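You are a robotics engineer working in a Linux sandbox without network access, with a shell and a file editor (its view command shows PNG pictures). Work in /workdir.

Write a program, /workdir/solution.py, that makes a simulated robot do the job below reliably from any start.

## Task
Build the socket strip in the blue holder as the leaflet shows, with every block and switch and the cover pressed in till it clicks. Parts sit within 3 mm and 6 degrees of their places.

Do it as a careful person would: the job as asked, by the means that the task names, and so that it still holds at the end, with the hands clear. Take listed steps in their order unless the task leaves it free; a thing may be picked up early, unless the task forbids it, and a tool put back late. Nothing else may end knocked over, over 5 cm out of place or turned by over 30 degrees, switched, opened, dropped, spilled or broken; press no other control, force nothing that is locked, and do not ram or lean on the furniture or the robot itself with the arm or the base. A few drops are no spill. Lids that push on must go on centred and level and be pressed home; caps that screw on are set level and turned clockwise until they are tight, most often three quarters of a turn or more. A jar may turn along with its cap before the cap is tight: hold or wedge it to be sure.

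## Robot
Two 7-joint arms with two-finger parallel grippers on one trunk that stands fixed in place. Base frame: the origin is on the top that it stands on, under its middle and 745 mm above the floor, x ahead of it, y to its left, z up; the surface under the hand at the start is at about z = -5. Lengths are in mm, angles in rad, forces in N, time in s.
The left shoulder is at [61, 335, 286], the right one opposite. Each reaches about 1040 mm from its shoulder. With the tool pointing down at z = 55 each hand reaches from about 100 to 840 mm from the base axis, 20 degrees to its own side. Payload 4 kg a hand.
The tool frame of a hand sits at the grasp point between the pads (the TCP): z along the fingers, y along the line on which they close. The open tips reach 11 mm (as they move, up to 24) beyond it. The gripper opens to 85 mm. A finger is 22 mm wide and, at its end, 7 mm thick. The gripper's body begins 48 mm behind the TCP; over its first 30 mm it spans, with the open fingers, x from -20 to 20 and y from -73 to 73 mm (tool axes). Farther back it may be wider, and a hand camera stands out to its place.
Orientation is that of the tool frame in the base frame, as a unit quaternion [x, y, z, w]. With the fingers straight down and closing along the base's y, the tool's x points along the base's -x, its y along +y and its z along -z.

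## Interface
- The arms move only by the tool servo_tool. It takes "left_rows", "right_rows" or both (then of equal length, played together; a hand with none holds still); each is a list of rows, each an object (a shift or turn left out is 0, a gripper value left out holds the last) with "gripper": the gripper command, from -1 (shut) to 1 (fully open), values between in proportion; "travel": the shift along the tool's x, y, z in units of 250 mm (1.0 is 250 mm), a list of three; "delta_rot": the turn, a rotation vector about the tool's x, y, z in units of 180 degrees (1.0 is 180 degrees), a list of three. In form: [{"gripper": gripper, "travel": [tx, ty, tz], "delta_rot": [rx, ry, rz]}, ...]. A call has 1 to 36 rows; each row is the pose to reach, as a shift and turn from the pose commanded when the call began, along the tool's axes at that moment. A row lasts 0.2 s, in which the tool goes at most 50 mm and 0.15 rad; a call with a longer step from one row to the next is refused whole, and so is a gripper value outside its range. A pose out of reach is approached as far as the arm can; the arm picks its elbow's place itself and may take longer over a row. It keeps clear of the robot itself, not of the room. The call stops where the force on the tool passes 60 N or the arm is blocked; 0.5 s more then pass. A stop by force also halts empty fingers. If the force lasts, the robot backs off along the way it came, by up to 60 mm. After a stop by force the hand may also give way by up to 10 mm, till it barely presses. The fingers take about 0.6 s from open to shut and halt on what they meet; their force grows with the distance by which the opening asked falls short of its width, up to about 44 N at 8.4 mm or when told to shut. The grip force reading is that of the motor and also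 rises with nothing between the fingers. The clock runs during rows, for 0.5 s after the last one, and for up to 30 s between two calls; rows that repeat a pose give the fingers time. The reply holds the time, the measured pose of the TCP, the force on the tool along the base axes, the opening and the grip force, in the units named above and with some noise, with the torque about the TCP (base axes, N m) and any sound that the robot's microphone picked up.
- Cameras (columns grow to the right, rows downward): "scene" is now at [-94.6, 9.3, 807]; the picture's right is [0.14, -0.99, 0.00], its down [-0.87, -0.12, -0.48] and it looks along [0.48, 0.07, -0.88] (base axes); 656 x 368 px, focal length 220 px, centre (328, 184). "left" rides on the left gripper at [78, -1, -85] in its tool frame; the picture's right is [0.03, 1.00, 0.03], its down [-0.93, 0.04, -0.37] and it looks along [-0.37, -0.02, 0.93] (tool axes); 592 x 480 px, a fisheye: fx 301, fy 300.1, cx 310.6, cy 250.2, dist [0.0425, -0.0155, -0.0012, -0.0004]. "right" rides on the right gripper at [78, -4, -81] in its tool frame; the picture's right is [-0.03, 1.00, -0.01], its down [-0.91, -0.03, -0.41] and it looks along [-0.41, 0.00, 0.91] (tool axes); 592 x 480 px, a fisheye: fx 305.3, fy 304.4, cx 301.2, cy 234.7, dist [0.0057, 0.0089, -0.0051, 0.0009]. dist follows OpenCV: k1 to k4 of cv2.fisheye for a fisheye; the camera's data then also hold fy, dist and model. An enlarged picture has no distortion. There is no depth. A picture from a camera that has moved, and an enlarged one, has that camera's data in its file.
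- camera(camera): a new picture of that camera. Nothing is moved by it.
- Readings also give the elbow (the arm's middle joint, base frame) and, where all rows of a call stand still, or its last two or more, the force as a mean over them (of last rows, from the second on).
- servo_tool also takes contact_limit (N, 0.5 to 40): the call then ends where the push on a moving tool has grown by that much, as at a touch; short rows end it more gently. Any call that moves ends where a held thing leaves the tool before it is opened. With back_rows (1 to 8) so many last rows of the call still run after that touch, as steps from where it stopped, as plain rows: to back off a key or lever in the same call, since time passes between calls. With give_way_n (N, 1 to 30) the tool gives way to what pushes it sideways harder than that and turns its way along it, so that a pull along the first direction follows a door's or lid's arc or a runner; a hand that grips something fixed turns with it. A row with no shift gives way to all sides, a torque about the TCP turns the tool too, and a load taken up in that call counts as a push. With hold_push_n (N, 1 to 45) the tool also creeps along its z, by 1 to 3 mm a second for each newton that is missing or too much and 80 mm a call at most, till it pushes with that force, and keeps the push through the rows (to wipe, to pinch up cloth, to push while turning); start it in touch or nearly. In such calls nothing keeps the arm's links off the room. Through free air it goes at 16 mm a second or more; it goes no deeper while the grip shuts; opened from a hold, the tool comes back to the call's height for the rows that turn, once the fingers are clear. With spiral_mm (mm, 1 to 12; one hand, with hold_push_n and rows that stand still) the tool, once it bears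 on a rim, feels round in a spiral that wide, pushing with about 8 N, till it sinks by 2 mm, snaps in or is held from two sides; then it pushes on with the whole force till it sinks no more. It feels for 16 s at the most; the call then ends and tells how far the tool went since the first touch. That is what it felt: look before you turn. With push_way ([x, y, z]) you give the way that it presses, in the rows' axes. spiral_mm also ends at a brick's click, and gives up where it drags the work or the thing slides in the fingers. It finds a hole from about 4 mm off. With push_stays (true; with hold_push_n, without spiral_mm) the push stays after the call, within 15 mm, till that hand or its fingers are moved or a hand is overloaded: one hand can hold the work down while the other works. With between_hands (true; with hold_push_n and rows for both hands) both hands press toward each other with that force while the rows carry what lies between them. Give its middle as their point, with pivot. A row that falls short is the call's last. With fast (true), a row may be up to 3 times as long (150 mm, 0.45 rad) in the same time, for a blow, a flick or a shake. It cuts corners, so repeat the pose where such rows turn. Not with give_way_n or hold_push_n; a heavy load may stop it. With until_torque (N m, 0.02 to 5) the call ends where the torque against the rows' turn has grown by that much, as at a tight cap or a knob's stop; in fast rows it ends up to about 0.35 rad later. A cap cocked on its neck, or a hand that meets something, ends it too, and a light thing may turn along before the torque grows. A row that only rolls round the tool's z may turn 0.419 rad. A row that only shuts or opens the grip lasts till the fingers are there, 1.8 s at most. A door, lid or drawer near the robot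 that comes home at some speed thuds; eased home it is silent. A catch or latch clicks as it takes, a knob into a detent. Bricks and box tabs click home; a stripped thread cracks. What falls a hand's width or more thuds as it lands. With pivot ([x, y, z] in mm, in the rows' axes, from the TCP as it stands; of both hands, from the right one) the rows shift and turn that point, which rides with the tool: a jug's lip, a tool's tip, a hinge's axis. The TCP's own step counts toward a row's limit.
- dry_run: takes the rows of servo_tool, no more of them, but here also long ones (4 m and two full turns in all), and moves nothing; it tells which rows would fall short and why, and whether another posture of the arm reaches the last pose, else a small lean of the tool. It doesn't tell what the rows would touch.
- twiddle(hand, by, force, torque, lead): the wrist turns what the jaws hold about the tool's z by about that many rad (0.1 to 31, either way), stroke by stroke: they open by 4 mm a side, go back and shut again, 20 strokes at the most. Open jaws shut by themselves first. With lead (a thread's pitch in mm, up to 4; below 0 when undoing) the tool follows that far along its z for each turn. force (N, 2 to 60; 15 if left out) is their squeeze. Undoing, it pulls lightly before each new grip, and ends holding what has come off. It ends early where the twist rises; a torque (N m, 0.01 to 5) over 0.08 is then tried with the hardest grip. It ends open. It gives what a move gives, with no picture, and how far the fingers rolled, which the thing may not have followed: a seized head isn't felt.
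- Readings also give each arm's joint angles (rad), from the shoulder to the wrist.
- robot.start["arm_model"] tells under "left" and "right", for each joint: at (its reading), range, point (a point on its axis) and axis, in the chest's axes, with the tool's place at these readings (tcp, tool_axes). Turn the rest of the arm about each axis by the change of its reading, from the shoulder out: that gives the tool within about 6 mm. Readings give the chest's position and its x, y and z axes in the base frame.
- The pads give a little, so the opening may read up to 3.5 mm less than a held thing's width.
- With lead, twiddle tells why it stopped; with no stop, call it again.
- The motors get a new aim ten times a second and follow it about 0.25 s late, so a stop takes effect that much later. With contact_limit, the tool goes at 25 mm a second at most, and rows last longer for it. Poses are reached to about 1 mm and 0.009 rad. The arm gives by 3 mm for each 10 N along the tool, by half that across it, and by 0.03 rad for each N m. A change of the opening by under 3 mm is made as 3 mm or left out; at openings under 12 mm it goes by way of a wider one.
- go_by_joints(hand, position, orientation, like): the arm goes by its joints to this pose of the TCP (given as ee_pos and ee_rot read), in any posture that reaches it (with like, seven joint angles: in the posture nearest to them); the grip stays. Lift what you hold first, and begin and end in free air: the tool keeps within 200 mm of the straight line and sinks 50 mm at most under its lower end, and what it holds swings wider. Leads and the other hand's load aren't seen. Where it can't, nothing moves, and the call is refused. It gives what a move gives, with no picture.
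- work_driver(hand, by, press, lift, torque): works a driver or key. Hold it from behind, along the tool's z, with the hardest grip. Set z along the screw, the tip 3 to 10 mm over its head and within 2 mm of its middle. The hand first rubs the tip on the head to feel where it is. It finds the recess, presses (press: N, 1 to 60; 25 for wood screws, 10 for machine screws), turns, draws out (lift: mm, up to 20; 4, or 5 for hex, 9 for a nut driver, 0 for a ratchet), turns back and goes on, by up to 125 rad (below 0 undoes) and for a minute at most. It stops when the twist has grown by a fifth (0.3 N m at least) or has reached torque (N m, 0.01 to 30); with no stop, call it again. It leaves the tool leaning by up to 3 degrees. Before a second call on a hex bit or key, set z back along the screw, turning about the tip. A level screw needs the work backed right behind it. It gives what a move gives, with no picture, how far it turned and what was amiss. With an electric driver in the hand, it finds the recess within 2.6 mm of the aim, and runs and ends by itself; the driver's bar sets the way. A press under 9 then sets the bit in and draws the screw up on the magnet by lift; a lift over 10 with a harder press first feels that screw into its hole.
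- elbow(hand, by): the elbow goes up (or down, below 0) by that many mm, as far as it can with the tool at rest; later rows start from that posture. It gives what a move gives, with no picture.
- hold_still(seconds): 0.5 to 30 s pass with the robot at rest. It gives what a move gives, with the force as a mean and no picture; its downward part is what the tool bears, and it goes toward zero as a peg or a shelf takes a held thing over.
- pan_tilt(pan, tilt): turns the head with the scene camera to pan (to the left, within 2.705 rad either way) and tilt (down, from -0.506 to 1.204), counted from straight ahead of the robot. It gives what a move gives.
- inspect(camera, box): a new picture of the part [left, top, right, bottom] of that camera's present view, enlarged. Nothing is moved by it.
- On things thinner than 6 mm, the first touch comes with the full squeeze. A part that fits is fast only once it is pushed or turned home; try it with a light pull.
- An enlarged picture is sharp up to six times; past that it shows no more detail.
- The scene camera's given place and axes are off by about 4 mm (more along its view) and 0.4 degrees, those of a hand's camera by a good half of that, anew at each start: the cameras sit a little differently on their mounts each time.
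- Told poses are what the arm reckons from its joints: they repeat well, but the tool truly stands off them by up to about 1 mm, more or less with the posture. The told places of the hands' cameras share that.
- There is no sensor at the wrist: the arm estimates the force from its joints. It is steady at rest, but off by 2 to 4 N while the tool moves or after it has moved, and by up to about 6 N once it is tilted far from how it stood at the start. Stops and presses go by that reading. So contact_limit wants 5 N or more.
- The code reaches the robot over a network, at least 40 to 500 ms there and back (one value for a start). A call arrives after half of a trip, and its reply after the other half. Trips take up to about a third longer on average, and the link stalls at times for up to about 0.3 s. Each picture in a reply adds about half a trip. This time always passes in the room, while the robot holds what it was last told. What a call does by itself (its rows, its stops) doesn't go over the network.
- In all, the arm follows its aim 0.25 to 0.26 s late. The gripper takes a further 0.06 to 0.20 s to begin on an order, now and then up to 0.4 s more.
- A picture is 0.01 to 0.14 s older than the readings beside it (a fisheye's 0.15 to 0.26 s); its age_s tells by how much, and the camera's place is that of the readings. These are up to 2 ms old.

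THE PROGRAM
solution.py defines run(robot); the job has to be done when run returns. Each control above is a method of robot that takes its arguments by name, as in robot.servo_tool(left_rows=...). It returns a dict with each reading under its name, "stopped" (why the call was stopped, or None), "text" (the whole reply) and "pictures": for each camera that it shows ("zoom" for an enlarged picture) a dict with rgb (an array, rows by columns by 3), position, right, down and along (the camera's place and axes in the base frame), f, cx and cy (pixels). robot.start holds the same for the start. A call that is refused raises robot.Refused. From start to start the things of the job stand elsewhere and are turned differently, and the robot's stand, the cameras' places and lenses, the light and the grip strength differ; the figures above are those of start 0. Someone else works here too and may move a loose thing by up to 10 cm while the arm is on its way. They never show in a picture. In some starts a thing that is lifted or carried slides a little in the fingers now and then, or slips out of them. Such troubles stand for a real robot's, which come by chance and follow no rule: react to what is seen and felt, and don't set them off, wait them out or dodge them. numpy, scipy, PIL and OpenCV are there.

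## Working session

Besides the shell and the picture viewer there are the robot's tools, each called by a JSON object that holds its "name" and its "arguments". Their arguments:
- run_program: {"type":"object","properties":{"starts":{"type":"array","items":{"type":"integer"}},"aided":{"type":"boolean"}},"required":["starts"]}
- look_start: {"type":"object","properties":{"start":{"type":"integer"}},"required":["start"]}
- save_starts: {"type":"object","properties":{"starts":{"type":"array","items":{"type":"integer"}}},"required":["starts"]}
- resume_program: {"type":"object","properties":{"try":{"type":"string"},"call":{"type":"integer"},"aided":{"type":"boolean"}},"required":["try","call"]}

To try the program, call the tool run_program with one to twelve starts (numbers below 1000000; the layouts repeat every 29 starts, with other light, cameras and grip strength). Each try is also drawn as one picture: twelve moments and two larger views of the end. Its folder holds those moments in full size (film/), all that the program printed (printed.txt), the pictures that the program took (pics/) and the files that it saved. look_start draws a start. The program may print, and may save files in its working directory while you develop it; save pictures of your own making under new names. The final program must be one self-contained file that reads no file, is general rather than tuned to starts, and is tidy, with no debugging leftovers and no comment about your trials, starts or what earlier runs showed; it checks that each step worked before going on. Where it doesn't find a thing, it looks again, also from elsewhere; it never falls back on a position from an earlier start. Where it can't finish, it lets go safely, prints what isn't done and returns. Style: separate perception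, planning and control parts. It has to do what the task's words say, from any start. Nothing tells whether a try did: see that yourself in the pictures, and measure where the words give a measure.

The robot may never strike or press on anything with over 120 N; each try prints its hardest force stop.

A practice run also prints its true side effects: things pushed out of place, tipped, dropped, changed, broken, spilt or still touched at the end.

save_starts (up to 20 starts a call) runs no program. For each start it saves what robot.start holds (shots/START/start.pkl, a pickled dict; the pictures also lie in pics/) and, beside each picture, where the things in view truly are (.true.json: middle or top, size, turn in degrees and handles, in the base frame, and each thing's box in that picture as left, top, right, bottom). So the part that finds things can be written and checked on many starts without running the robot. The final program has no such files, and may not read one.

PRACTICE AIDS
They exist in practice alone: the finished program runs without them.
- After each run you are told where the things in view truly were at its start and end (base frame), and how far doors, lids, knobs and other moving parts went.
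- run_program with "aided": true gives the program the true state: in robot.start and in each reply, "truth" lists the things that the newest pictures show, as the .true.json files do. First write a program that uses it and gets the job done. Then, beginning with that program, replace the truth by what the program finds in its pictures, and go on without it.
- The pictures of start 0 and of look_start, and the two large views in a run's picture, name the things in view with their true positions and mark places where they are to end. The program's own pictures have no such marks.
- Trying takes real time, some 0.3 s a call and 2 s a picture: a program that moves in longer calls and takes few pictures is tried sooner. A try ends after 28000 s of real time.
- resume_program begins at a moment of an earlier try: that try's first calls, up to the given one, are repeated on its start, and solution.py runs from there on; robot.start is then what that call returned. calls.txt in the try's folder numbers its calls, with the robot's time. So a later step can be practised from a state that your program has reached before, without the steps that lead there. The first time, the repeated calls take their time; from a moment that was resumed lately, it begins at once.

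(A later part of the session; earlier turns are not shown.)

{"name": "run_program", "arguments": {"starts": [136,137,138,139,140,141,142,143,145,147,148,149]}}

```text
start 136: the program ran to its end; ended at 1841 s after 1083 calls; force stops 0; side effects: none; picture: runs/056_start136/film.png
truly, at the start (base frame, mm): brass contact rail middle [307.0, 195.0, 5.0], turned -88.0 degrees; brass contact rail middle [338.0, 196.0, 5.0], turned -88.0 degrees; mains connector middle [553.0, -293.0, 2.0], turned -120.0 degrees; fuse carrier middle [107.0, -185.0, -3.0], turned -59.0 degrees; overload breaker middle [128.0, 82.0, 0.0], turned 25.0 degrees; pilot lamp middle [413.0, -6.0, -3.0], turned -38.0 degrees; red rocker switch middle [347.0, -289.0, -1.0], turned -64.0 degrees; outlet block middle [295.0, 376.0, 7.0], turned 51.0 degrees; yellow rocker switch middle [312.0, -74.0, -1.0], turned -166.0 degrees; outlet block middle [164.0, -62.0, 7.0], turned 180.0 degrees; green rocker switch middle [296.0, -9.0, -1.0], turned 107.0 degrees; outlet block middle [256.0, -177.0, 7.0], turned 74.0 degrees; blue rocker switch middle [402.0, -225.0, -1.0], turned -20.0 degrees; outlet block middle [344.0, -136.0, 7.0], turned 150.0 degrees; charger block middle [149.0, -256.0, 1.0], turned 149.0 degrees; socket strip cover middle [398.0, 207.0, 7.0], turned -94.0 degrees
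truly, at the end (base frame, mm): brass contact rail middle [215.0, 192.0, 8.0], turned -88.0 degrees; brass contact rail middle [257.0, 193.0, 8.0], turned -88.0 degrees; mains connector middle [231.0, 345.0, 15.0], turned -88.0 degrees; fuse carrier middle [231.0, 325.0, 15.0], turned 91.0 degrees; overload breaker middle [232.0, 307.0, 16.0], turned 92.0 degrees; pilot lamp middle [232.0, 289.0, 15.0], turned 2.0 degrees; red rocker switch middle [233.0, 273.0, 17.0], turned -88.0 degrees; outlet block middle [240.0, 71.0, 15.0], turned -88.0 degrees; yellow rocker switch middle [235.0, 215.0, 16.0], turned 92.0 degrees; outlet block middle [236.0, 186.0, 15.0], turned 92.0 degrees; green rocker switch middle [237.0, 158.0, 16.0], turned 92.0 degrees; outlet block middle [238.0, 129.0, 15.0], turned 91.0 degrees; blue rocker switch middle [239.0, 100.0, 16.0], turned -89.0 degrees; outlet block middle [234.0, 244.0, 15.0], turned -88.0 degrees; charger block middle [241.0, 40.0, 15.0], turned -89.0 degrees; socket strip cover middle [236.0, 193.0, 14.0], turned -88.0 degrees
The socket strip is built.

start 137: the program ran to its end; ended at 2136 s after 1159 calls; force stops 0; side effects: none; picture: runs/056_start137/film.png
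truly, at the start (base frame, mm): brass contact rail middle [373.0, 233.0, 7.0], turned -95.0 degrees; brass contact rail middle [405.0, 230.0, 7.0], turned -95.0 degrees; mains connector middle [87.0, 9.0, 4.0], turned -51.0 degrees; fuse carrier middle [289.0, 4.0, -1.0], turned -136.0 degrees; overload breaker middle [208.0, -97.0, 2.0], turned -179.0 degrees; pilot lamp middle [470.0, -270.0, -1.0], turned -30.0 degrees; red rocker switch middle [152.0, 123.0, 1.0], turned 95.0 degrees; outlet block middle [452.0, 412.0, 10.0], turned -23.0 degrees; yellow rocker switch middle [479.0, -147.0, 1.0], turned -84.0 degrees; outlet block middle [397.0, -174.0, 10.0], turned -124.0 degrees; green rocker switch middle [195.0, -162.0, 1.0], turned -132.0 degrees; outlet block middle [108.0, -215.0, 10.0], turned 65.0 degrees; blue rocker switch middle [302.0, -86.0, 1.0], turned 106.0 degrees; outlet block middle [218.0, 141.0, 10.0], turned -29.0 degrees; charger block middle [372.0, -79.0, 3.0], turned 90.0 degrees; socket strip cover middle [458.0, 151.0, 9.0], turned -93.0 degrees
truly, at the end (base frame, mm): brass contact rail middle [324.0, 238.0, 11.0], turned -95.0 degrees; brass contact rail middle [281.0, 242.0, 11.0], turned -95.0 degrees; mains connector middle [317.0, 397.0, 18.0], turned 84.0 degrees; fuse carrier middle [315.0, 376.0, 18.0], turned 85.0 degrees; overload breaker middle [313.0, 358.0, 19.0], turned -95.0 degrees; pilot lamp middle [312.0, 339.0, 18.0], turned 84.0 degrees; red rocker switch middle [310.0, 322.0, 19.0], turned 85.0 degrees; outlet block middle [291.0, 114.0, 18.0], turned -95.0 degrees; yellow rocker switch middle [305.0, 262.0, 19.0], turned 85.0 degrees; outlet block middle [307.0, 292.0, 18.0], turned -96.0 degrees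; green rocker switch middle [299.0, 203.0, 19.0], turned -96.0 degrees; outlet block middle [296.0, 173.0, 18.0], turned 85.0 degrees; blue rocker switch middle [294.0, 144.0, 19.0], turned 85.0 degrees; outlet block middle [302.0, 233.0, 18.0], turned 85.0 degrees; charger block middle [288.0, 82.0, 18.0], turned 85.0 degrees; socket strip cover middle [303.0, 240.0, 17.0], turned -95.0 degrees
The socket strip is built.

start 138: the program ran to its end; ended at 1745 s after 1011 calls; force stops 0; side effects: none; picture: runs/056_start138/film.png
truly, at the start (base frame, mm): brass contact rail middle [295.0, 280.0, 7.0], turned -91.0 degrees; brass contact rail middle [330.0, 279.0, 7.0], turned -91.0 degrees; mains connector middle [405.0, 4.0, 4.0], turned -147.0 degrees; fuse carrier middle [122.0, 114.0, -1.0], turned 160.0 degrees; overload breaker middle [370.0, 57.0, 2.0], turned 139.0 degrees; pilot lamp middle [230.0, -180.0, -1.0], turned 91.0 degrees; red rocker switch middle [175.0, -86.0, 0.0], turned -129.0 degrees; outlet block middle [373.0, 508.0, 10.0], turned -57.0 degrees; yellow rocker switch middle [313.0, -23.0, 0.0], turned -125.0 degrees; outlet block middle [117.0, -17.0, 10.0], turned 144.0 degrees; green rocker switch middle [298.0, -80.0, 0.0], turned 114.0 degrees; outlet block middle [252.0, -21.0, 10.0], turned 168.0 degrees; blue rocker switch middle [452.0, -173.0, 0.0], turned -162.0 degrees; outlet block middle [310.0, 83.0, 10.0], turned 76.0 degrees; charger block middle [403.0, -90.0, 3.0], turned 85.0 degrees; socket strip cover middle [413.0, 278.0, 9.0], turned -98.0 degrees
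truly, at the end (base frame, mm): brass contact rail middle [203.0, 282.0, 11.0], turned -91.0 degrees; brass contact rail middle [248.0, 282.0, 11.0], turned -91.0 degrees; mains connector middle [229.0, 449.0, 18.0], turned 89.0 degrees; fuse carrier middle [229.0, 427.0, 18.0], turned 89.0 degrees; overload breaker middle [228.0, 407.0, 21.0], turned -91.0 degrees; red rocker switch middle [228.0, 369.0, 20.0], turned 89.0 degrees; outlet block middle [223.0, 148.0, 18.0], turned -91.0 degrees; yellow rocker switch middle [226.0, 306.0, 20.0], turned -91.0 degrees; outlet block middle [224.0, 211.0, 18.0], turned 89.0 degrees; green rocker switch middle [225.0, 243.0, 20.0], turned -91.0 degrees; outlet block middle [227.0, 337.0, 18.0], turned -91.0 degrees; blue rocker switch middle [223.0, 180.0, 19.0], turned -91.0 degrees; outlet block middle [226.0, 274.0, 18.0], turned 89.0 degrees; charger block middle [222.0, 114.0, 18.0], turned 89.0 degrees; socket strip cover middle [226.0, 282.0, 18.0], turned -91.0 degrees; green banded branch middle [242.0, -450.0, 35.0], turned 137.0 degrees
The socket strip is built.

start 139: the program ran to its end; ended at 1372 s after 479 calls; force stops 0; side effects: none; picture: runs/056_start139/film.png
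truly, at the start (base frame, mm): brass contact rail middle [338.0, 142.0, 14.0], turned -90.0 degrees; brass contact rail middle [373.0, 142.0, 14.0], turned -90.0 degrees; mains connector middle [145.0, 360.0, 11.0], turned -174.0 degrees; fuse carrier middle [298.0, -251.0, 6.0], turned -178.0 degrees; overload breaker middle [336.0, -170.0, 9.0], turned -125.0 degrees; pilot lamp middle [183.0, -8.0, 6.0], turned -86.0 degrees; red rocker switch middle [518.0, 153.0, 8.0], turned 108.0 degrees; outlet block middle [478.0, -230.0, 17.0], turned -132.0 degrees; yellow rocker switch middle [511.0, -42.0, 8.0], turned 50.0 degrees; outlet block middle [397.0, -131.0, 17.0], turned -30.0 degrees; green rocker switch middle [323.0, -86.0, 8.0], turned -130.0 degrees; outlet block middle [178.0, -143.0, 17.0], turned -116.0 degrees; blue rocker switch middle [457.0, -303.0, 8.0], turned 69.0 degrees; outlet block middle [386.0, -280.0, 17.0], turned 67.0 degrees; charger block middle [237.0, -335.0, 10.0], turned -66.0 degrees; socket strip cover middle [430.0, 108.0, 17.0], turned -90.0 degrees
truly, at the end (base frame, mm): brass contact rail middle [259.0, 138.0, 19.0], turned -90.0 degrees; brass contact rail middle [373.0, 142.0, 14.0], turned -90.0 degrees; mains connector middle [145.0, 360.0, 11.0], turned -174.0 degrees; fuse carrier middle [298.0, -251.0, 6.0], turned -178.0 degrees; overload breaker middle [336.0, -170.0, 9.0], turned -125.0 degrees; pilot lamp middle [183.0, -8.0, 6.0], turned -86.0 degrees; red rocker switch middle [518.0, 153.0, 8.0], turned 108.0 degrees; outlet block middle [478.0, -230.0, 17.0], turned -132.0 degrees; yellow rocker switch middle [511.0, -42.0, 8.0], turned 50.0 degrees; outlet block middle [397.0, -131.0, 17.0], turned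 -30.0 degrees; green rocker switch middle [323.0, -86.0, 8.0], turned -130.0 degrees; outlet block middle [178.0, -143.0, 17.0], turned -116.0 degrees; blue rocker switch middle [457.0, -303.0, 8.0], turned 69.0 degrees; outlet block middle [386.0, -280.0, 17.0], turned 67.0 degrees; charger block middle [237.0, -335.0, 10.0], turned -66.0 degrees; socket strip cover middle [430.0, 108.0, 17.0], turned -90.0 degrees
Stopped: no way to bring the rail to its seat.
Not done: rail, rail, mains, fuse, breaker, lamp, outlet, outlet, outlet, outlet, charger, red switch, yellow switch, green switch, blue switch, cover.

start 140: the program ran to its end; ended at 1654 s after 997 calls; force stops 0; side effects: none; picture: runs/056_start140/film.png
truly, at the start (base frame, mm): brass contact rail middle [303.0, 228.0, 9.0], turned -83.0 degrees; brass contact rail middle [338.0, 232.0, 9.0], turned -83.0 degrees; mains connector middle [387.0, -50.0, 6.0], turned 24.0 degrees; fuse carrier middle [230.0, -44.0, 0.0], turned -65.0 degrees; overload breaker middle [405.0, -258.0, 4.0], turned -139.0 degrees; pilot lamp middle [595.0, -198.0, 0.0], turned -47.0 degrees; red rocker switch middle [416.0, 22.0, 2.0], turned -56.0 degrees; outlet block middle [475.0, 412.0, 12.0], turned -49.0 degrees; yellow rocker switch middle [173.0, -38.0, 2.0], turned 19.0 degrees; outlet block middle [162.0, -100.0, 12.0], turned -36.0 degrees; green rocker switch middle [387.0, -124.0, 2.0], turned 107.0 degrees; outlet block middle [169.0, 27.0, 12.0], turned 72.0 degrees; blue rocker switch middle [175.0, -212.0, 2.0], turned -38.0 degrees; outlet block middle [259.0, -136.0, 12.0], turned 96.0 degrees; charger block middle [279.0, -32.0, 5.0], turned -12.0 degrees; socket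 strip cover middle [388.0, 266.0, 11.0], turned -82.0 degrees
truly, at the end (base frame, mm): brass contact rail middle [256.0, 223.0, 13.0], turned -83.0 degrees; brass contact rail middle [211.0, 217.0, 13.0], turned -83.0 degrees; mains connector middle [214.0, 388.0, 21.0], turned 96.0 degrees; fuse carrier middle [217.0, 366.0, 20.0], turned -83.0 degrees; overload breaker middle [219.0, 346.0, 22.0], turned 97.0 degrees; red rocker switch middle [224.0, 307.0, 22.0], turned 96.0 degrees; outlet block middle [250.0, 85.0, 20.0], turned -83.0 degrees; yellow rocker switch middle [231.0, 244.0, 21.0], turned 97.0 degrees; outlet block middle [242.0, 149.0, 20.0], turned -84.0 degrees; green rocker switch middle [238.0, 181.0, 21.0], turned -84.0 degrees; outlet block middle [235.0, 213.0, 21.0], turned 97.0 degrees; blue rocker switch middle [246.0, 117.0, 22.0], turned 97.0 degrees; outlet block middle [227.0, 276.0, 20.0], turned 97.0 degrees; charger block middle [254.0, 51.0, 20.0], turned -84.0 degrees; socket strip cover middle [234.0, 220.0, 19.0], turned -83.0 degrees; green banded branch middle [351.0, -502.0, 36.0], turned 145.0 degrees
The socket strip is built.

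start 141: the program ran to its end; ended at 1895 s after 1120 calls; force stops 0; side effects: none; picture: runs/056_start141/film.png
truly, at the start (base frame, mm): brass contact rail middle [361.0, 367.0, 8.0], turned -93.0 degrees; brass contact rail middle [393.0, 366.0, 8.0], turned -93.0 degrees; mains connector middle [225.0, 613.0, 5.0], turned -33.0 degrees; fuse carrier middle [100.0, 15.0, 0.0], turned 9.0 degrees; overload breaker middle [93.0, -59.0, 3.0], turned -167.0 degrees; pilot lamp middle [229.0, -66.0, 0.0], turned -16.0 degrees; red rocker switch middle [327.0, -114.0, 1.0], turned -153.0 degrees; outlet block middle [146.0, 244.0, 10.0], turned 39.0 degrees; yellow rocker switch middle [358.0, 181.0, 1.0], turned 7.0 degrees; outlet block middle [312.0, 29.0, 10.0], turned -25.0 degrees; green rocker switch middle [329.0, 90.0, 1.0], turned 102.0 degrees; outlet block middle [421.0, 119.0, 10.0], turned 132.0 degrees; blue rocker switch middle [489.0, 50.0, 1.0], turned 175.0 degrees; outlet block middle [268.0, 89.0, 10.0], turned -81.0 degrees; charger block middle [502.0, 113.0, 4.0], turned -60.0 degrees; socket strip cover middle [465.0, 369.0, 10.0], turned -85.0 degrees
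truly, at the end (base frame, mm): brass contact rail middle [311.0, 369.0, 11.0], turned -93.0 degrees; brass contact rail middle [269.0, 371.0, 11.0], turned -93.0 degrees; mains connector middle [297.0, 527.0, 18.0], turned -93.0 degrees; red rocker switch middle [294.0, 452.0, 19.0], turned 87.0 degrees; outlet block middle [284.0, 246.0, 18.0], turned 88.0 degrees; yellow rocker switch middle [291.0, 393.0, 20.0], turned -93.0 degrees; outlet block middle [287.0, 305.0, 18.0], turned 88.0 degrees; green rocker switch middle [288.0, 334.0, 21.0], turned 88.0 degrees; outlet block middle [292.0, 423.0, 18.0], turned -92.0 degrees; blue rocker switch middle [285.0, 275.0, 20.0], turned 87.0 degrees; outlet block middle [290.0, 364.0, 18.0], turned -92.0 degrees; charger block middle [283.0, 214.0, 18.0], turned 87.0 degrees; socket strip cover middle [290.0, 371.0, 18.0], turned -93.0 degrees; red glazed pot middle [238.0, -511.0, 17.0], turned -112.0 degrees; green banded branch middle [294.0, -358.0, 32.0], turned 136.0 degrees; blue banded branch middle [382.0, -369.0, 32.0], turned 63.0 degrees
The socket strip is built.

start 142: the program ran to its end; ended at 1781 s after 1004 calls; force stops 0; side effects: none; picture: runs/056_start142/film.png
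truly, at the start (base frame, mm): brass contact rail middle [343.0, 265.0, 5.0], turned -92.0 degrees; brass contact rail middle [375.0, 263.0, 5.0], turned -92.0 degrees; mains connector middle [270.0, -23.0, 2.0], turned -170.0 degrees; fuse carrier middle [47.0, 178.0, -3.0], turned -81.0 degrees; overload breaker middle [137.0, -34.0, 0.0], turned 114.0 degrees; pilot lamp middle [427.0, 6.0, -3.0], turned -165.0 degrees; red rocker switch middle [377.0, 37.0, -1.0], turned 105.0 degrees; outlet block middle [380.0, 454.0, 8.0], turned 44.0 degrees; yellow rocker switch middle [276.0, -110.0, -1.0], turned -124.0 degrees; outlet block middle [187.0, -107.0, 8.0], turned 161.0 degrees; green rocker switch middle [363.0, -191.0, -1.0], turned -66.0 degrees; outlet block middle [131.0, 60.0, 8.0], turned 99.0 degrees; blue rocker switch middle [311.0, -155.0, -1.0], turned 109.0 degrees; outlet block middle [110.0, -146.0, 8.0], turned -171.0 degrees; charger block middle [459.0, -80.0, 1.0], turned -2.0 degrees; socket strip cover middle [470.0, 245.0, 7.0], turned -91.0 degrees
truly, at the end (base frame, mm): brass contact rail middle [294.0, 267.0, 9.0], turned -92.0 degrees; brass contact rail middle [252.0, 268.0, 9.0], turned -92.0 degrees; mains connector middle [279.0, 424.0, 16.0], turned 87.0 degrees; pilot lamp middle [277.0, 366.0, 16.0], turned -92.0 degrees; red rocker switch middle [276.0, 349.0, 17.0], turned 88.0 degrees; outlet block middle [267.0, 142.0, 16.0], turned -92.0 degrees; outlet block middle [275.0, 320.0, 16.0], turned -92.0 degrees; green rocker switch middle [271.0, 231.0, 17.0], turned -92.0 degrees; outlet block middle [270.0, 201.0, 16.0], turned 88.0 degrees; blue rocker switch middle [268.0, 172.0, 17.0], turned -92.0 degrees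; outlet block middle [272.0, 260.0, 16.0], turned -93.0 degrees; charger block middle [266.0, 110.0, 16.0], turned 88.0 degrees; socket strip cover middle [272.0, 268.0, 15.0], turned -93.0 degrees; green banded branch middle [279.0, -461.0, 30.0], turned 136.0 degrees; red glazed pot middle [254.0, -697.0, 15.0], turned -83.0 degrees; blue banded branch middle [367.0, -472.0, 30.0], turned 63.0 degrees
The socket strip is built.

start 143: the program ran to its end; ended at 2169 s after 1109 calls; force stops 0; side effects: none; picture: runs/056_start143/film.png
truly, at the start (base frame, mm): brass contact rail middle [347.0, 143.0, 12.0], turned -94.0 degrees; brass contact rail middle [382.0, 141.0, 12.0], turned -94.0 degrees; mains connector middle [336.0, -180.0, 9.0], turned -128.0 degrees; fuse carrier middle [300.0, -287.0, 4.0], turned 85.0 degrees; overload breaker middle [369.0, -38.0, 7.0], turned -101.0 degrees; pilot lamp middle [439.0, -61.0, 4.0], turned -124.0 degrees; red rocker switch middle [250.0, -326.0, 6.0], turned 66.0 degrees; outlet block middle [365.0, 386.0, 15.0], turned 64.0 degrees; yellow rocker switch middle [92.0, -24.0, 6.0], turned -12.0 degrees; outlet block middle [590.0, -273.0, 15.0], turned -143.0 degrees; green rocker switch middle [288.0, -128.0, 6.0], turned -8.0 degrees; outlet block middle [112.0, -167.0, 15.0], turned -63.0 degrees; blue rocker switch middle [209.0, -285.0, 6.0], turned -18.0 degrees; outlet block middle [389.0, -281.0, 15.0], turned 61.0 degrees; charger block middle [410.0, -125.0, 8.0], turned -142.0 degrees; socket strip cover middle [437.0, 169.0, 15.0], turned -94.0 degrees
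truly, at the end (base frame, mm): brass contact rail middle [301.0, 147.0, 17.0], turned -94.0 degrees; brass contact rail middle [256.0, 150.0, 17.0], turned -94.0 degrees; mains connector middle [290.0, 318.0, 24.0], turned 86.0 degrees; fuse carrier middle [289.0, 295.0, 24.0], turned 85.0 degrees; overload breaker middle [287.0, 275.0, 25.0], turned 86.0 degrees; pilot lamp middle [286.0, 255.0, 24.0], turned -94.0 degrees; red rocker switch middle [285.0, 237.0, 25.0], turned -94.0 degrees; outlet block middle [273.0, 78.0, 24.0], turned 86.0 degrees; yellow rocker switch middle [280.0, 173.0, 25.0], turned -94.0 degrees; outlet block middle [268.0, 14.0, 24.0], turned -94.0 degrees; green rocker switch middle [275.0, 109.0, 25.0], turned -94.0 degrees; outlet block middle [282.0, 205.0, 24.0], turned -94.0 degrees; blue rocker switch middle [271.0, 46.0, 25.0], turned -94.0 degrees; outlet block middle [278.0, 141.0, 24.0], turned 86.0 degrees; charger block middle [266.0, -21.0, 24.0], turned 86.0 degrees; socket strip cover middle [278.0, 149.0, 23.0], turned -94.0 degrees
The socket strip is built.

start 145: the program ran to its end; ended at 1890 s after 1043 calls; force stops 0; side effects: none; picture: runs/056_start145/film.png
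truly, at the start (base frame, mm): brass contact rail middle [342.0, 380.0, 8.0], turned -92.0 degrees; brass contact rail middle [374.0, 379.0, 8.0], turned -92.0 degrees; mains connector middle [399.0, 567.0, 5.0], turned -165.0 degrees; fuse carrier middle [393.0, 150.0, 0.0], turned -99.0 degrees; overload breaker middle [470.0, 101.0, 3.0], turned -153.0 degrees; pilot lamp middle [485.0, -109.0, 0.0], turned -103.0 degrees; red rocker switch middle [334.0, 207.0, 2.0], turned -47.0 degrees; outlet block middle [68.0, 111.0, 11.0], turned -10.0 degrees; yellow rocker switch middle [379.0, -64.0, 2.0], turned -51.0 degrees; outlet block middle [148.0, -165.0, 11.0], turned -98.0 degrees; green rocker switch middle [400.0, -137.0, 2.0], turned 53.0 degrees; outlet block middle [133.0, 141.0, 11.0], turned -52.0 degrees; blue rocker switch middle [465.0, 8.0, 2.0], turned 140.0 degrees; outlet block middle [225.0, -19.0, 11.0], turned -11.0 degrees; charger block middle [222.0, 77.0, 4.0], turned 39.0 degrees; socket strip cover middle [460.0, 321.0, 10.0], turned -88.0 degrees
truly, at the end (base frame, mm): brass contact rail middle [292.0, 382.0, 12.0], turned -92.0 degrees; brass contact rail middle [250.0, 383.0, 12.0], turned 88.0 degrees; mains connector middle [277.0, 537.0, 18.0], turned -92.0 degrees; fuse carrier middle [277.0, 517.0, 18.0], turned -93.0 degrees; overload breaker middle [276.0, 498.0, 20.0], turned -92.0 degrees; pilot lamp middle [275.0, 480.0, 18.0], turned 88.0 degrees; red rocker switch middle [274.0, 463.0, 20.0], turned 88.0 degrees; outlet block middle [269.0, 317.0, 18.0], turned -93.0 degrees; yellow rocker switch middle [272.0, 405.0, 20.0], turned 88.0 degrees; outlet block middle [266.0, 259.0, 18.0], turned -93.0 degrees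; green rocker switch middle [270.0, 346.0, 20.0], turned 88.0 degrees; outlet block middle [271.0, 375.0, 18.0], turned 88.0 degrees; blue rocker switch middle [267.0, 288.0, 20.0], turned -93.0 degrees; outlet block middle [273.0, 434.0, 18.0], turned 87.0 degrees; charger block middle [265.0, 227.0, 18.0], turned -92.0 degrees; socket strip cover middle [271.0, 383.0, 18.0], turned -92.0 degrees
The socket strip is built.

start 147: the program ran to its end; ended at 2127 s after 1095 calls; force stops 0; side effects: none; picture: runs/056_start147/film.png
truly, at the start (base frame, mm): brass contact rail middle [335.0, 375.0, 5.0], turned -95.0 degrees; brass contact rail middle [369.0, 372.0, 5.0], turned -95.0 degrees; mains connector middle [259.0, 12.0, 2.0], turned 93.0 degrees; fuse carrier middle [201.0, 99.0, -3.0], turned 175.0 degrees; overload breaker middle [431.0, -59.0, 0.0], turned -179.0 degrees; pilot lamp middle [143.0, -86.0, -3.0], turned -152.0 degrees; red rocker switch middle [325.0, -101.0, -1.0], turned -99.0 degrees; outlet block middle [502.0, 401.0, 8.0], turned -8.0 degrees; yellow rocker switch middle [376.0, 110.0, -1.0], turned 105.0 degrees; outlet block middle [19.0, 145.0, 8.0], turned -100.0 degrees; green rocker switch middle [312.0, 83.0, -1.0], turned 38.0 degrees; outlet block middle [459.0, -216.0, 8.0], turned 100.0 degrees; blue rocker switch middle [462.0, 14.0, -1.0], turned 50.0 degrees; outlet block middle [427.0, 147.0, 8.0], turned -51.0 degrees; charger block middle [531.0, -95.0, 1.0], turned 138.0 degrees; socket strip cover middle [426.0, 387.0, 8.0], turned -92.0 degrees
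truly, at the end (base frame, mm): brass contact rail middle [287.0, 378.0, 9.0], turned -95.0 degrees; brass contact rail middle [242.0, 383.0, 9.0], turned -95.0 degrees; mains connector middle [279.0, 549.0, 17.0], turned 85.0 degrees; fuse carrier middle [277.0, 527.0, 17.0], turned 85.0 degrees; overload breaker middle [275.0, 507.0, 18.0], turned -95.0 degrees; red rocker switch middle [272.0, 468.0, 18.0], turned 85.0 degrees; outlet block middle [254.0, 245.0, 17.0], turned -94.0 degrees; yellow rocker switch middle [267.0, 405.0, 18.0], turned -95.0 degrees; outlet block middle [259.0, 309.0, 17.0], turned -95.0 degrees; green rocker switch middle [262.0, 341.0, 18.0], turned -95.0 degrees; outlet block middle [264.0, 373.0, 17.0], turned -94.0 degrees; blue rocker switch middle [256.0, 278.0, 19.0], turned -94.0 degrees; outlet block middle [269.0, 436.0, 17.0], turned -95.0 degrees; charger block middle [251.0, 211.0, 17.0], turned 85.0 degrees; socket strip cover middle [265.0, 381.0, 16.0], turned -95.0 degrees; red glazed pot middle [233.0, -506.0, 13.0], turned -74.0 degrees
The socket strip is built.

start 148: the program ran to its end; ended at 1929 s after 1070 calls; force stops 0; side effects: none; picture: runs/056_start148/film.png
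truly, at the start (base frame, mm): brass contact rail middle [344.0, 375.0, 14.0], turned -90.0 degrees; brass contact rail middle [379.0, 375.0, 14.0], turned -90.0 degrees; mains connector middle [314.0, 63.0, 11.0], turned -177.0 degrees; fuse carrier middle [125.0, 259.0, 6.0], turned 95.0 degrees; overload breaker middle [329.0, -5.0, 9.0], turned -92.0 degrees; pilot lamp middle [189.0, 211.0, 6.0], turned -130.0 degrees; red rocker switch middle [415.0, 178.0, 7.0], turned 42.0 degrees; outlet block middle [350.0, 592.0, 17.0], turned -36.0 degrees; yellow rocker switch middle [465.0, 34.0, 7.0], turned 62.0 degrees; outlet block middle [107.0, 77.0, 17.0], turned -179.0 degrees; green rocker switch middle [410.0, 122.0, 7.0], turned -162.0 degrees; outlet block middle [473.0, -236.0, 17.0], turned -148.0 degrees; blue rocker switch middle [197.0, 109.0, 7.0], turned -113.0 degrees; outlet block middle [247.0, -1.0, 17.0], turned -82.0 degrees; charger block middle [331.0, 140.0, 10.0], turned -144.0 degrees; socket strip cover middle [466.0, 411.0, 16.0], turned -96.0 degrees
truly, at the end (base frame, mm): brass contact rail middle [298.0, 376.0, 18.0], turned -90.0 degrees; brass contact rail middle [253.0, 376.0, 18.0], turned 90.0 degrees; mains connector middle [276.0, 544.0, 25.0], turned 90.0 degrees; fuse carrier middle [276.0, 522.0, 25.0], turned 90.0 degrees; overload breaker middle [276.0, 502.0, 27.0], turned 90.0 degrees; pilot lamp middle [276.0, 482.0, 25.0], turned -90.0 degrees; red rocker switch middle [276.0, 463.0, 27.0], turned -90.0 degrees; outlet block middle [274.0, 240.0, 25.0], turned -90.0 degrees; yellow rocker switch middle [275.0, 399.0, 27.0], turned -90.0 degrees; outlet block middle [275.0, 367.0, 25.0], turned -90.0 degrees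; green rocker switch middle [275.0, 335.0, 27.0], turned 91.0 degrees; outlet block middle [275.0, 303.0, 25.0], turned 90.0 degrees; blue rocker switch middle [274.0, 272.0, 27.0], turned -90.0 degrees; outlet block middle [275.0, 431.0, 25.0], turned 90.0 degrees; charger block middle [274.0, 205.0, 25.0], turned 90.0 degrees; socket strip cover middle [275.0, 375.0, 25.0], turned -90.0 degrees
The socket strip is built.

start 149: the program ran to its end; ended at 1915 s after 1109 calls; force stops 0; side effects: none; picture: runs/056_start149/film.png
truly, at the start (base frame, mm): brass contact rail middle [316.0, 274.0, 9.0], turned -86.0 degrees; brass contact rail middle [350.0, 276.0, 9.0], turned -86.0 degrees; mains connector middle [299.0, -8.0, 6.0], turned -29.0 degrees; fuse carrier middle [143.0, -50.0, 1.0], turned -112.0 degrees; overload breaker middle [154.0, 20.0, 4.0], turned -7.0 degrees; pilot lamp middle [110.0, 60.0, 1.0], turned -129.0 degrees; red rocker switch middle [255.0, -26.0, 2.0], turned -59.0 degrees; outlet block middle [156.0, 470.0, 12.0], turned 123.0 degrees; yellow rocker switch middle [249.0, -234.0, 2.0], turned 159.0 degrees; outlet block middle [405.0, 10.0, 12.0], turned -140.0 degrees; green rocker switch middle [324.0, 61.0, 2.0], turned 108.0 degrees; outlet block middle [164.0, -164.0, 12.0], turned 2.0 degrees; blue rocker switch middle [279.0, -186.0, 2.0], turned 69.0 degrees; outlet block middle [405.0, -190.0, 12.0], turned 66.0 degrees; charger block middle [348.0, -44.0, 5.0], turned 2.0 degrees; socket strip cover middle [414.0, 247.0, 11.0], turned -88.0 degrees
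truly, at the end (base frame, mm): brass contact rail middle [224.0, 268.0, 13.0], turned -86.0 degrees; brass contact rail middle [269.0, 271.0, 13.0], turned -86.0 degrees; mains connector middle [235.0, 434.0, 20.0], turned -86.0 degrees; fuse carrier middle [237.0, 413.0, 20.0], turned 94.0 degrees; overload breaker middle [238.0, 393.0, 21.0], turned 94.0 degrees; red rocker switch middle [241.0, 355.0, 22.0], turned -86.0 degrees; outlet block middle [255.0, 137.0, 20.0], turned 94.0 degrees; yellow rocker switch middle [245.0, 293.0, 22.0], turned -86.0 degrees; outlet block middle [251.0, 199.0, 20.0], turned -86.0 degrees; green rocker switch middle [249.0, 230.0, 21.0], turned 94.0 degrees; outlet block middle [247.0, 262.0, 20.0], turned 94.0 degrees; blue rocker switch middle [253.0, 168.0, 21.0], turned 94.0 degrees; outlet block middle [243.0, 324.0, 20.0], turned -86.0 degrees; charger block middle [258.0, 103.0, 20.0], turned 94.0 degrees; socket strip cover middle [247.0, 269.0, 19.0], turned -86.0 degrees; green banded branch middle [326.0, -459.0, 37.0], turned 142.0 degrees
The socket strip is built.
```

```bash
cd /workdir && ls && ls runs 2>/dev/null | tail -20; cat dev/rep.sh; cat dev/ctx.sh
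```

```text
data
dev
pics
runs
shots
solution.py
src
start0
tab.py
054_start130
054_start131
054_start132
054_start134
054_start135
054_start151
054_start180
055_start129
056_start136
056_start137
056_start138
056_start139
056_start140
056_start141
056_start142
056_start143
056_start145
056_start147
056_start148
056_start149
#!/bin/bash
# summary of a batch
for d in $(ls -d /workdir/runs/$1_start* | sort -V); do echo "== $(basename $d) $(tail -n1 $d/log.txt | cut -d']' -f1)] $(tail -n 2 $d/printed.txt | tr '\n' ' ' | cut -c1-110)"; grep -E "SETBACK|REFUSED|groped|EVENT.*stopped" $d/log.txt | sed 's/; the commanded.*//; s/servo_tool //' | cut -c1-${3:-130} | head -${2:-12}; done
#!/bin/bash
# ctx.sh run pattern before after [max]
grep -vE "bench|[-]- |faces" /workdir/runs/$1/log.txt | sed -E 's/^\[[0-9]+ [0-9]+ /[/; s/; the commanded.*//; s/ +/ /g' | awk '/ keep /{k=$3; next} {print $0, k; k=""}' | grep -E -m ${5:-9} -B$3 -A$4 "$2" | cut -c1-${W:-170}
```

```bash
cd /workdir && dev/rep.sh 056 8 170 | head -150
```

```text
== 056_start136 [1834 1857 c1082] The socket strip is built. 
[543 624 c308] groped [-0.91 -1.72  3.43] False
[822 851 c441] EVENT stopped in row 2 (right hand): it sank and bears again, or is held from two sides
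[822 851 c441] groped [ 0.51 -1.83 -0.2 ] False
== 056_start137 [2131 2158 c1156] The socket strip is built. 
[346 455 c173] REFUSED go_by_joints it found no way there; nothing moved
[346 455 c173] REFUSED go_by_joints it found no way there; nothing moved
[566 664 c294] EVENT go_by_joints stopped (left hand): the held thing left the tool
[568 665 c296] SETBACK the left arm fell short: stopped (left hand): the held thing left the tool
[705 773 c349] EVENT stopped in row 2 (left hand): it sank and bears again, or is held from two sides
[705 773 c349] groped [ 0.45 -4.61  0.15] True
[964 1010 c493] groped [-1.41  0.52  3.51] False
[1610 1651 c863] EVENT go_by_joints stopped (right hand): the held thing left the tool
== 056_start138 [1738 1704 c1010] The socket strip is built. 
[148 232 c54] EVENT stopped in row 4 (right hand): the held thing left the tool
[535 610 c292] EVENT stopped in row 2 (left hand): it sank and bears again, or is held from two sides
[535 610 c292] groped [ 0.49 -0.48 -0.42] True
[792 813 c442] EVENT stopped in row 2 (right hand): it sank and bears again, or is held from two sides
[792 813 c442] groped [ 0.57 -0.89 -0.44] True
[1737 1703 c1009] EVENT stopped in row 4 (right hand): the held thing left the tool
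== 056_start139 [1341 1285 c478] Stopped: no way to bring the rail to its seat. Not done: rail, rail, mains, fuse, breaker, lamp, outlet, outle
[168 263 c71] EVENT go_by_joints stopped (left hand): the held thing left the tool
[170 264 c73] SETBACK the left arm fell short: stopped (left hand): the held thing left the tool
[281 374 c118] SETBACK no way to bring the rail to its seat
[412 485 c163] SETBACK no way to bring the rail to its seat
[542 596 c208] SETBACK no way to bring the rail to its seat
[680 700 c253] SETBACK no way to bring the rail to its seat
[806 802 c298] SETBACK no way to bring the rail to its seat
[936 916 c343] SETBACK no way to bring the rail to its seat
== 056_start140 [1648 1673 c996] The socket strip is built. 
[261 376 c145] EVENT stopped in row 2 (left hand): it sank and bears again, or is held from two sides
[261 376 c145] groped [-0.53 -1.1  -1.31] False
[492 581 c289] EVENT stopped in row 2 (right hand): it sank and bears again, or is held from two sides
[492 581 c289] groped [ 0.54 -1.8   0.12] True
[768 827 c442] EVENT stopped in row 2 (right hand): it sank and bears again, or is held from two sides
[768 827 c442] groped [-0.09 -1.55  1.31] True
[1647 1672 c995] EVENT stopped in row 3 (left hand): the held thing left the tool
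== 056_start141 [1891 1857 c1119] The socket strip is built. 
[456 557 c262] SETBACK the fingers missed the fuse
[677 734 c361] EVENT stopped in row 2 (left hand): it sank and bears again, or is held from two sides
[677 734 c361] groped [ 2.02 -2.75 -0.4 ] True
[966 978 c509] EVENT stopped in row 2 (left hand): it sank and bears again, or is held from two sides
[966 978 c509] groped [-0.23 -0.77 -0.59] True
[1504 1492 c872] SETBACK no room to put the green switch in
[1890 1856 c1118] EVENT stopped in row 4 (left hand): the held thing left the tool
== 056_start142 [1775 1777 c1001] The socket strip is built. 
[556 613 c294] EVENT stopped in row 2 (left hand): it sank and bears again, or is held from two sides
[556 613 c294] groped [-2.11  0.66  0.13] True
[816 830 c440] EVENT stopped in row 2 (left hand): it sank and bears again, or is held from two sides
[816 830 c440] groped [-0.25  0.25 -0.43] True
[1166 1183 c645] REFUSED go_by_joints it found no way there; nothing moved
[1166 1183 c645] REFUSED go_by_joints it found no way there; nothing moved
== 056_start143 [2162 2048 c1108] The socket strip is built. 
[500 570 c260] EVENT go_by_joints stopped (left hand): the held thing left the tool
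[503 571 c262] SETBACK the left arm fell short: stopped (left hand): the held thing left the tool
[708 735 c344] EVENT stopped in row 2 (left hand): it sank and bears again, or is held from two sides
[708 735 c344] groped [-1.18 -1.55  0.41] True
[955 970 c475] EVENT stopped in row 2 (left hand): it sank and bears again, or is held from two sides
[955 970 c475] groped [ 0.1  -0.74 -0.01] True
[1272 1292 c645] EVENT go_by_joints stopped (right hand): the held thing left the tool
[1274 1294 c647] SETBACK the right arm fell short: stopped (right hand): the held thing left the tool
== 056_start145 [1883 1836 c1041] The socket strip is built. 
[511 599 c280] EVENT stopped in row 2 (left hand): it sank and bears again, or is held from two sides
[511 599 c280] groped [-0.16 -3.28 -0.64] True
[538 624 c296] SETBACK the fingers missed the breaker
[862 878 c448] EVENT stopped in row 2 (left hand): it sank and bears again, or is held from two sides
[862 878 c448] groped [-0.82  1.26 -0.45] True
[1421 1408 c783] REFUSED go_by_joints it found no way there; nothing moved
[1667 1637 c928] SETBACK no room to put the charger in
[1882 1836 c1040] EVENT stopped in row 3 (left hand): the held thing left the tool
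== 056_start147 [2120 1966 c1091] The socket strip is built. 
[328 395 c149] EVENT stopped in row 2 (left hand): it sank and bears again, or is held from two sides
[328 395 c149] groped [ 0.14 -0.35 -1.13] False
[548 584 c267] REFUSED go_by_joints it found no way there; nothing moved
[627 656 c300] groped [-0.34 -0.38  2.88] False
[680 695 c331] REFUSED go_by_joints it found no way there; nothing moved
[931 924 c453] EVENT stopped in row 2 (left hand): it sank and bears again, or is held from two sides
[931 924 c453] groped [-0.81  0.49  0.13] True
[954 940 c464] SETBACK the fingers missed the outlet
== 056_start148 [1925 1896 c1069] The socket strip is built. 
[210 294 c85] EVENT stopped in row 2 (left hand): it sank and bears again, or is held from two sides
[210 294 c85] groped [ 1.18 -0.39 -0.79] False
[375 458 c186] SETBACK the rail does not go home
[556 644 c264] EVENT stopped in row 2 (left hand): it sank and bears again, or is held from two sides
[556 644 c264] groped [1.3  0.85 2.51] False
[823 857 c409] EVENT stopped in row 2 (left hand): it sank and bears again, or is held from two sides
[823 857 c409] groped [-0.66 -0.53  0.46] True
[1034 1048 c523] EVENT stopped in row 2 (left hand): it sank and bears again, or is held from two sides
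== 056_start149 [1909 1904 c1107] The socket strip is built. 
[216 320 c95] EVENT stopped in row 2 (right hand): it sank and bears again, or is held from two sides
[216 320 c95] groped [ 0.03  1.32 -1.76] False
[494 587 c264] REFUSED go_by_joints it found no way there; nothing moved
[524 620 c278] EVENT stopped in row 2 (left hand): it sank and bears again, or is held from two sides
[524 620 c278] groped [-1.29  0.38  0.04] True
[754 832 c411] groped [-2.51 -0.57  5.34] False
[1218 1273 c698] EVENT go_by_joints stopped (left hand): the held thing left the tool
[1220 1274 c700] SETBACK the left arm fell short: stopped (left hand): the held thing left the tool
```

```bash
cd /workdir && W=200 dev/ctx.sh 056_start139 SETBACK 25 6 2; tail -n 20 runs/056_start139/log.txt | cut -c1-220
```

```text
[c8] wall 1332.28 [750. 0. -5.] 0.0 478.87 k001wall
[c13] cal right [ 3.13 -1.85 0.34 0. -0. -0. ] 0.99 
[c28] cal left [-1.26 2.14 2.47 0. -0. -0. ] 0.96 
[c42] press left 0.0 [ 0. 0. -1.8] k002survey
[c47] push 8 [269.4 142.2 40.3] [-0.6, -0.6, 5.7] False [-0.79 0.08] 
[c48] push 12 [269. 142.1 39.9] [0.2, 1.0, 11.1] False [-0.46 0.18] 
[c49] push 16 [268.8 142. 39.5] [-0.4, -0.2, 15.7] False [-0.26 0.28] 
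[c55] leaflet (0, 1, 2, 3) 0.88 0.5 k003leaflet
[c55] route rail 43.77 2 [('l', 0, 2, 6, 338, 142), ('l', 0, 2, 6, 246, 142)] 
[c65] confirm rail 4 0.94 [0.16 0.2 0. ] 0.0 False at [338.43 142.43 13.67] k004confirm
[c69] grip 2.05 1.9 
[c71] EVENT go_by_joints stopped (left hand): the held thing left the tool 
[c73] SETBACK the left arm fell short: stopped (left hand): the held thing left the tool 
[c118] strays 12450 [0.73, 0.73, 0.73, 0.73, 0.73, 0.73, 0.73, 0.71] k006drop
[c118] stray rail 4 [258.72 137.49 19.18] [0. 1. 0.04] True 
[c118] SETBACK no way to bring the rail to its seat 
[c163] strays 12450 [0.69, 0.69, 0.69, 0.69, 0.68, 0.68, 0.68, 0.68] k008drop
[c163] stray rail 4 [257.3 138.32 18.09] [-0. -0.99 -0.13] True 
[c163] SETBACK no way to bring the rail to its seat 
[c208] strays 12450 [0.73, 0.73, 0.73, 0.73, 0.73, 0.73, 0.73, 0.73] k010drop
[c208] stray rail 4 [258.8 137.34 19.04] [0.01 0.99 0.13] True 
[c208] SETBACK no way to bring the rail to its seat 
[1071 1015 c388] strays 12450 [0.86, 0.86, 0.86, 0.86, 0.86, 0.86, 0.86, 0.86]
[1071 1015 c388] stray rail 4 [258.85 138.38  18.98] [ 0.    1.   -0.04] True
[1071 1019 c388] -- rail
[1071 1046 c388] SETBACK no way to bring the rail to its seat
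[1071 1046 c388] -- rail
[1175 1108 c417] keep k019survey
[1175 1117 c417] bench 102.63 -0.28 [('base', [268.6, 142.3, 18.5]), ('rack', [355.8, 142.2, 6.0]), ('rail', None), ('rail', [373.4, 142.2, 13.7]), ('mains', [144.1, 360.4, 11.0]), ('fuse', [298.4, -251.1, 5.9]), ('break
[1203 1135 c433] keep k020drop
[1203 1144 c433] strays 12450 [0.73, 0.73, 0.73, 0.73, 0.73, 0.73, 0.73, 0.73]
[1203 1144 c433] stray rail 4 [258.57 138.06  19.5 ] [ 0.    1.   -0.01] True
[1203 1148 c433] -- rail
[1203 1164 c433] SETBACK no way to bring the rail to its seat
[1203 1164 c433] -- rail
[1312 1225 c462] keep k021survey
[1312 1230 c462] bench 102.63 -0.28 [('base', [268.6, 142.3, 18.5]), ('rack', [355.8, 142.2, 6.0]), ('rail', None), ('rail', [373.4, 142.2, 13.7]), ('mains', [144.2, 360.3, 11.0]), ('fuse', [298.3, -251.0, 5.9]), ('break
[1341 1248 c478] keep k022drop
[1341 1259 c478] strays 12450 [0.75, 0.75, 0.74, 0.74, 0.74, 0.74, 0.74, 0.74]
[1341 1259 c478] stray rail 4 [258.63 137.79  20.07] [-0.    1.   -0.02] True
[1341 1262 c478] -- rail
[1341 1285 c478] SETBACK no way to bring the rail to its seat
```

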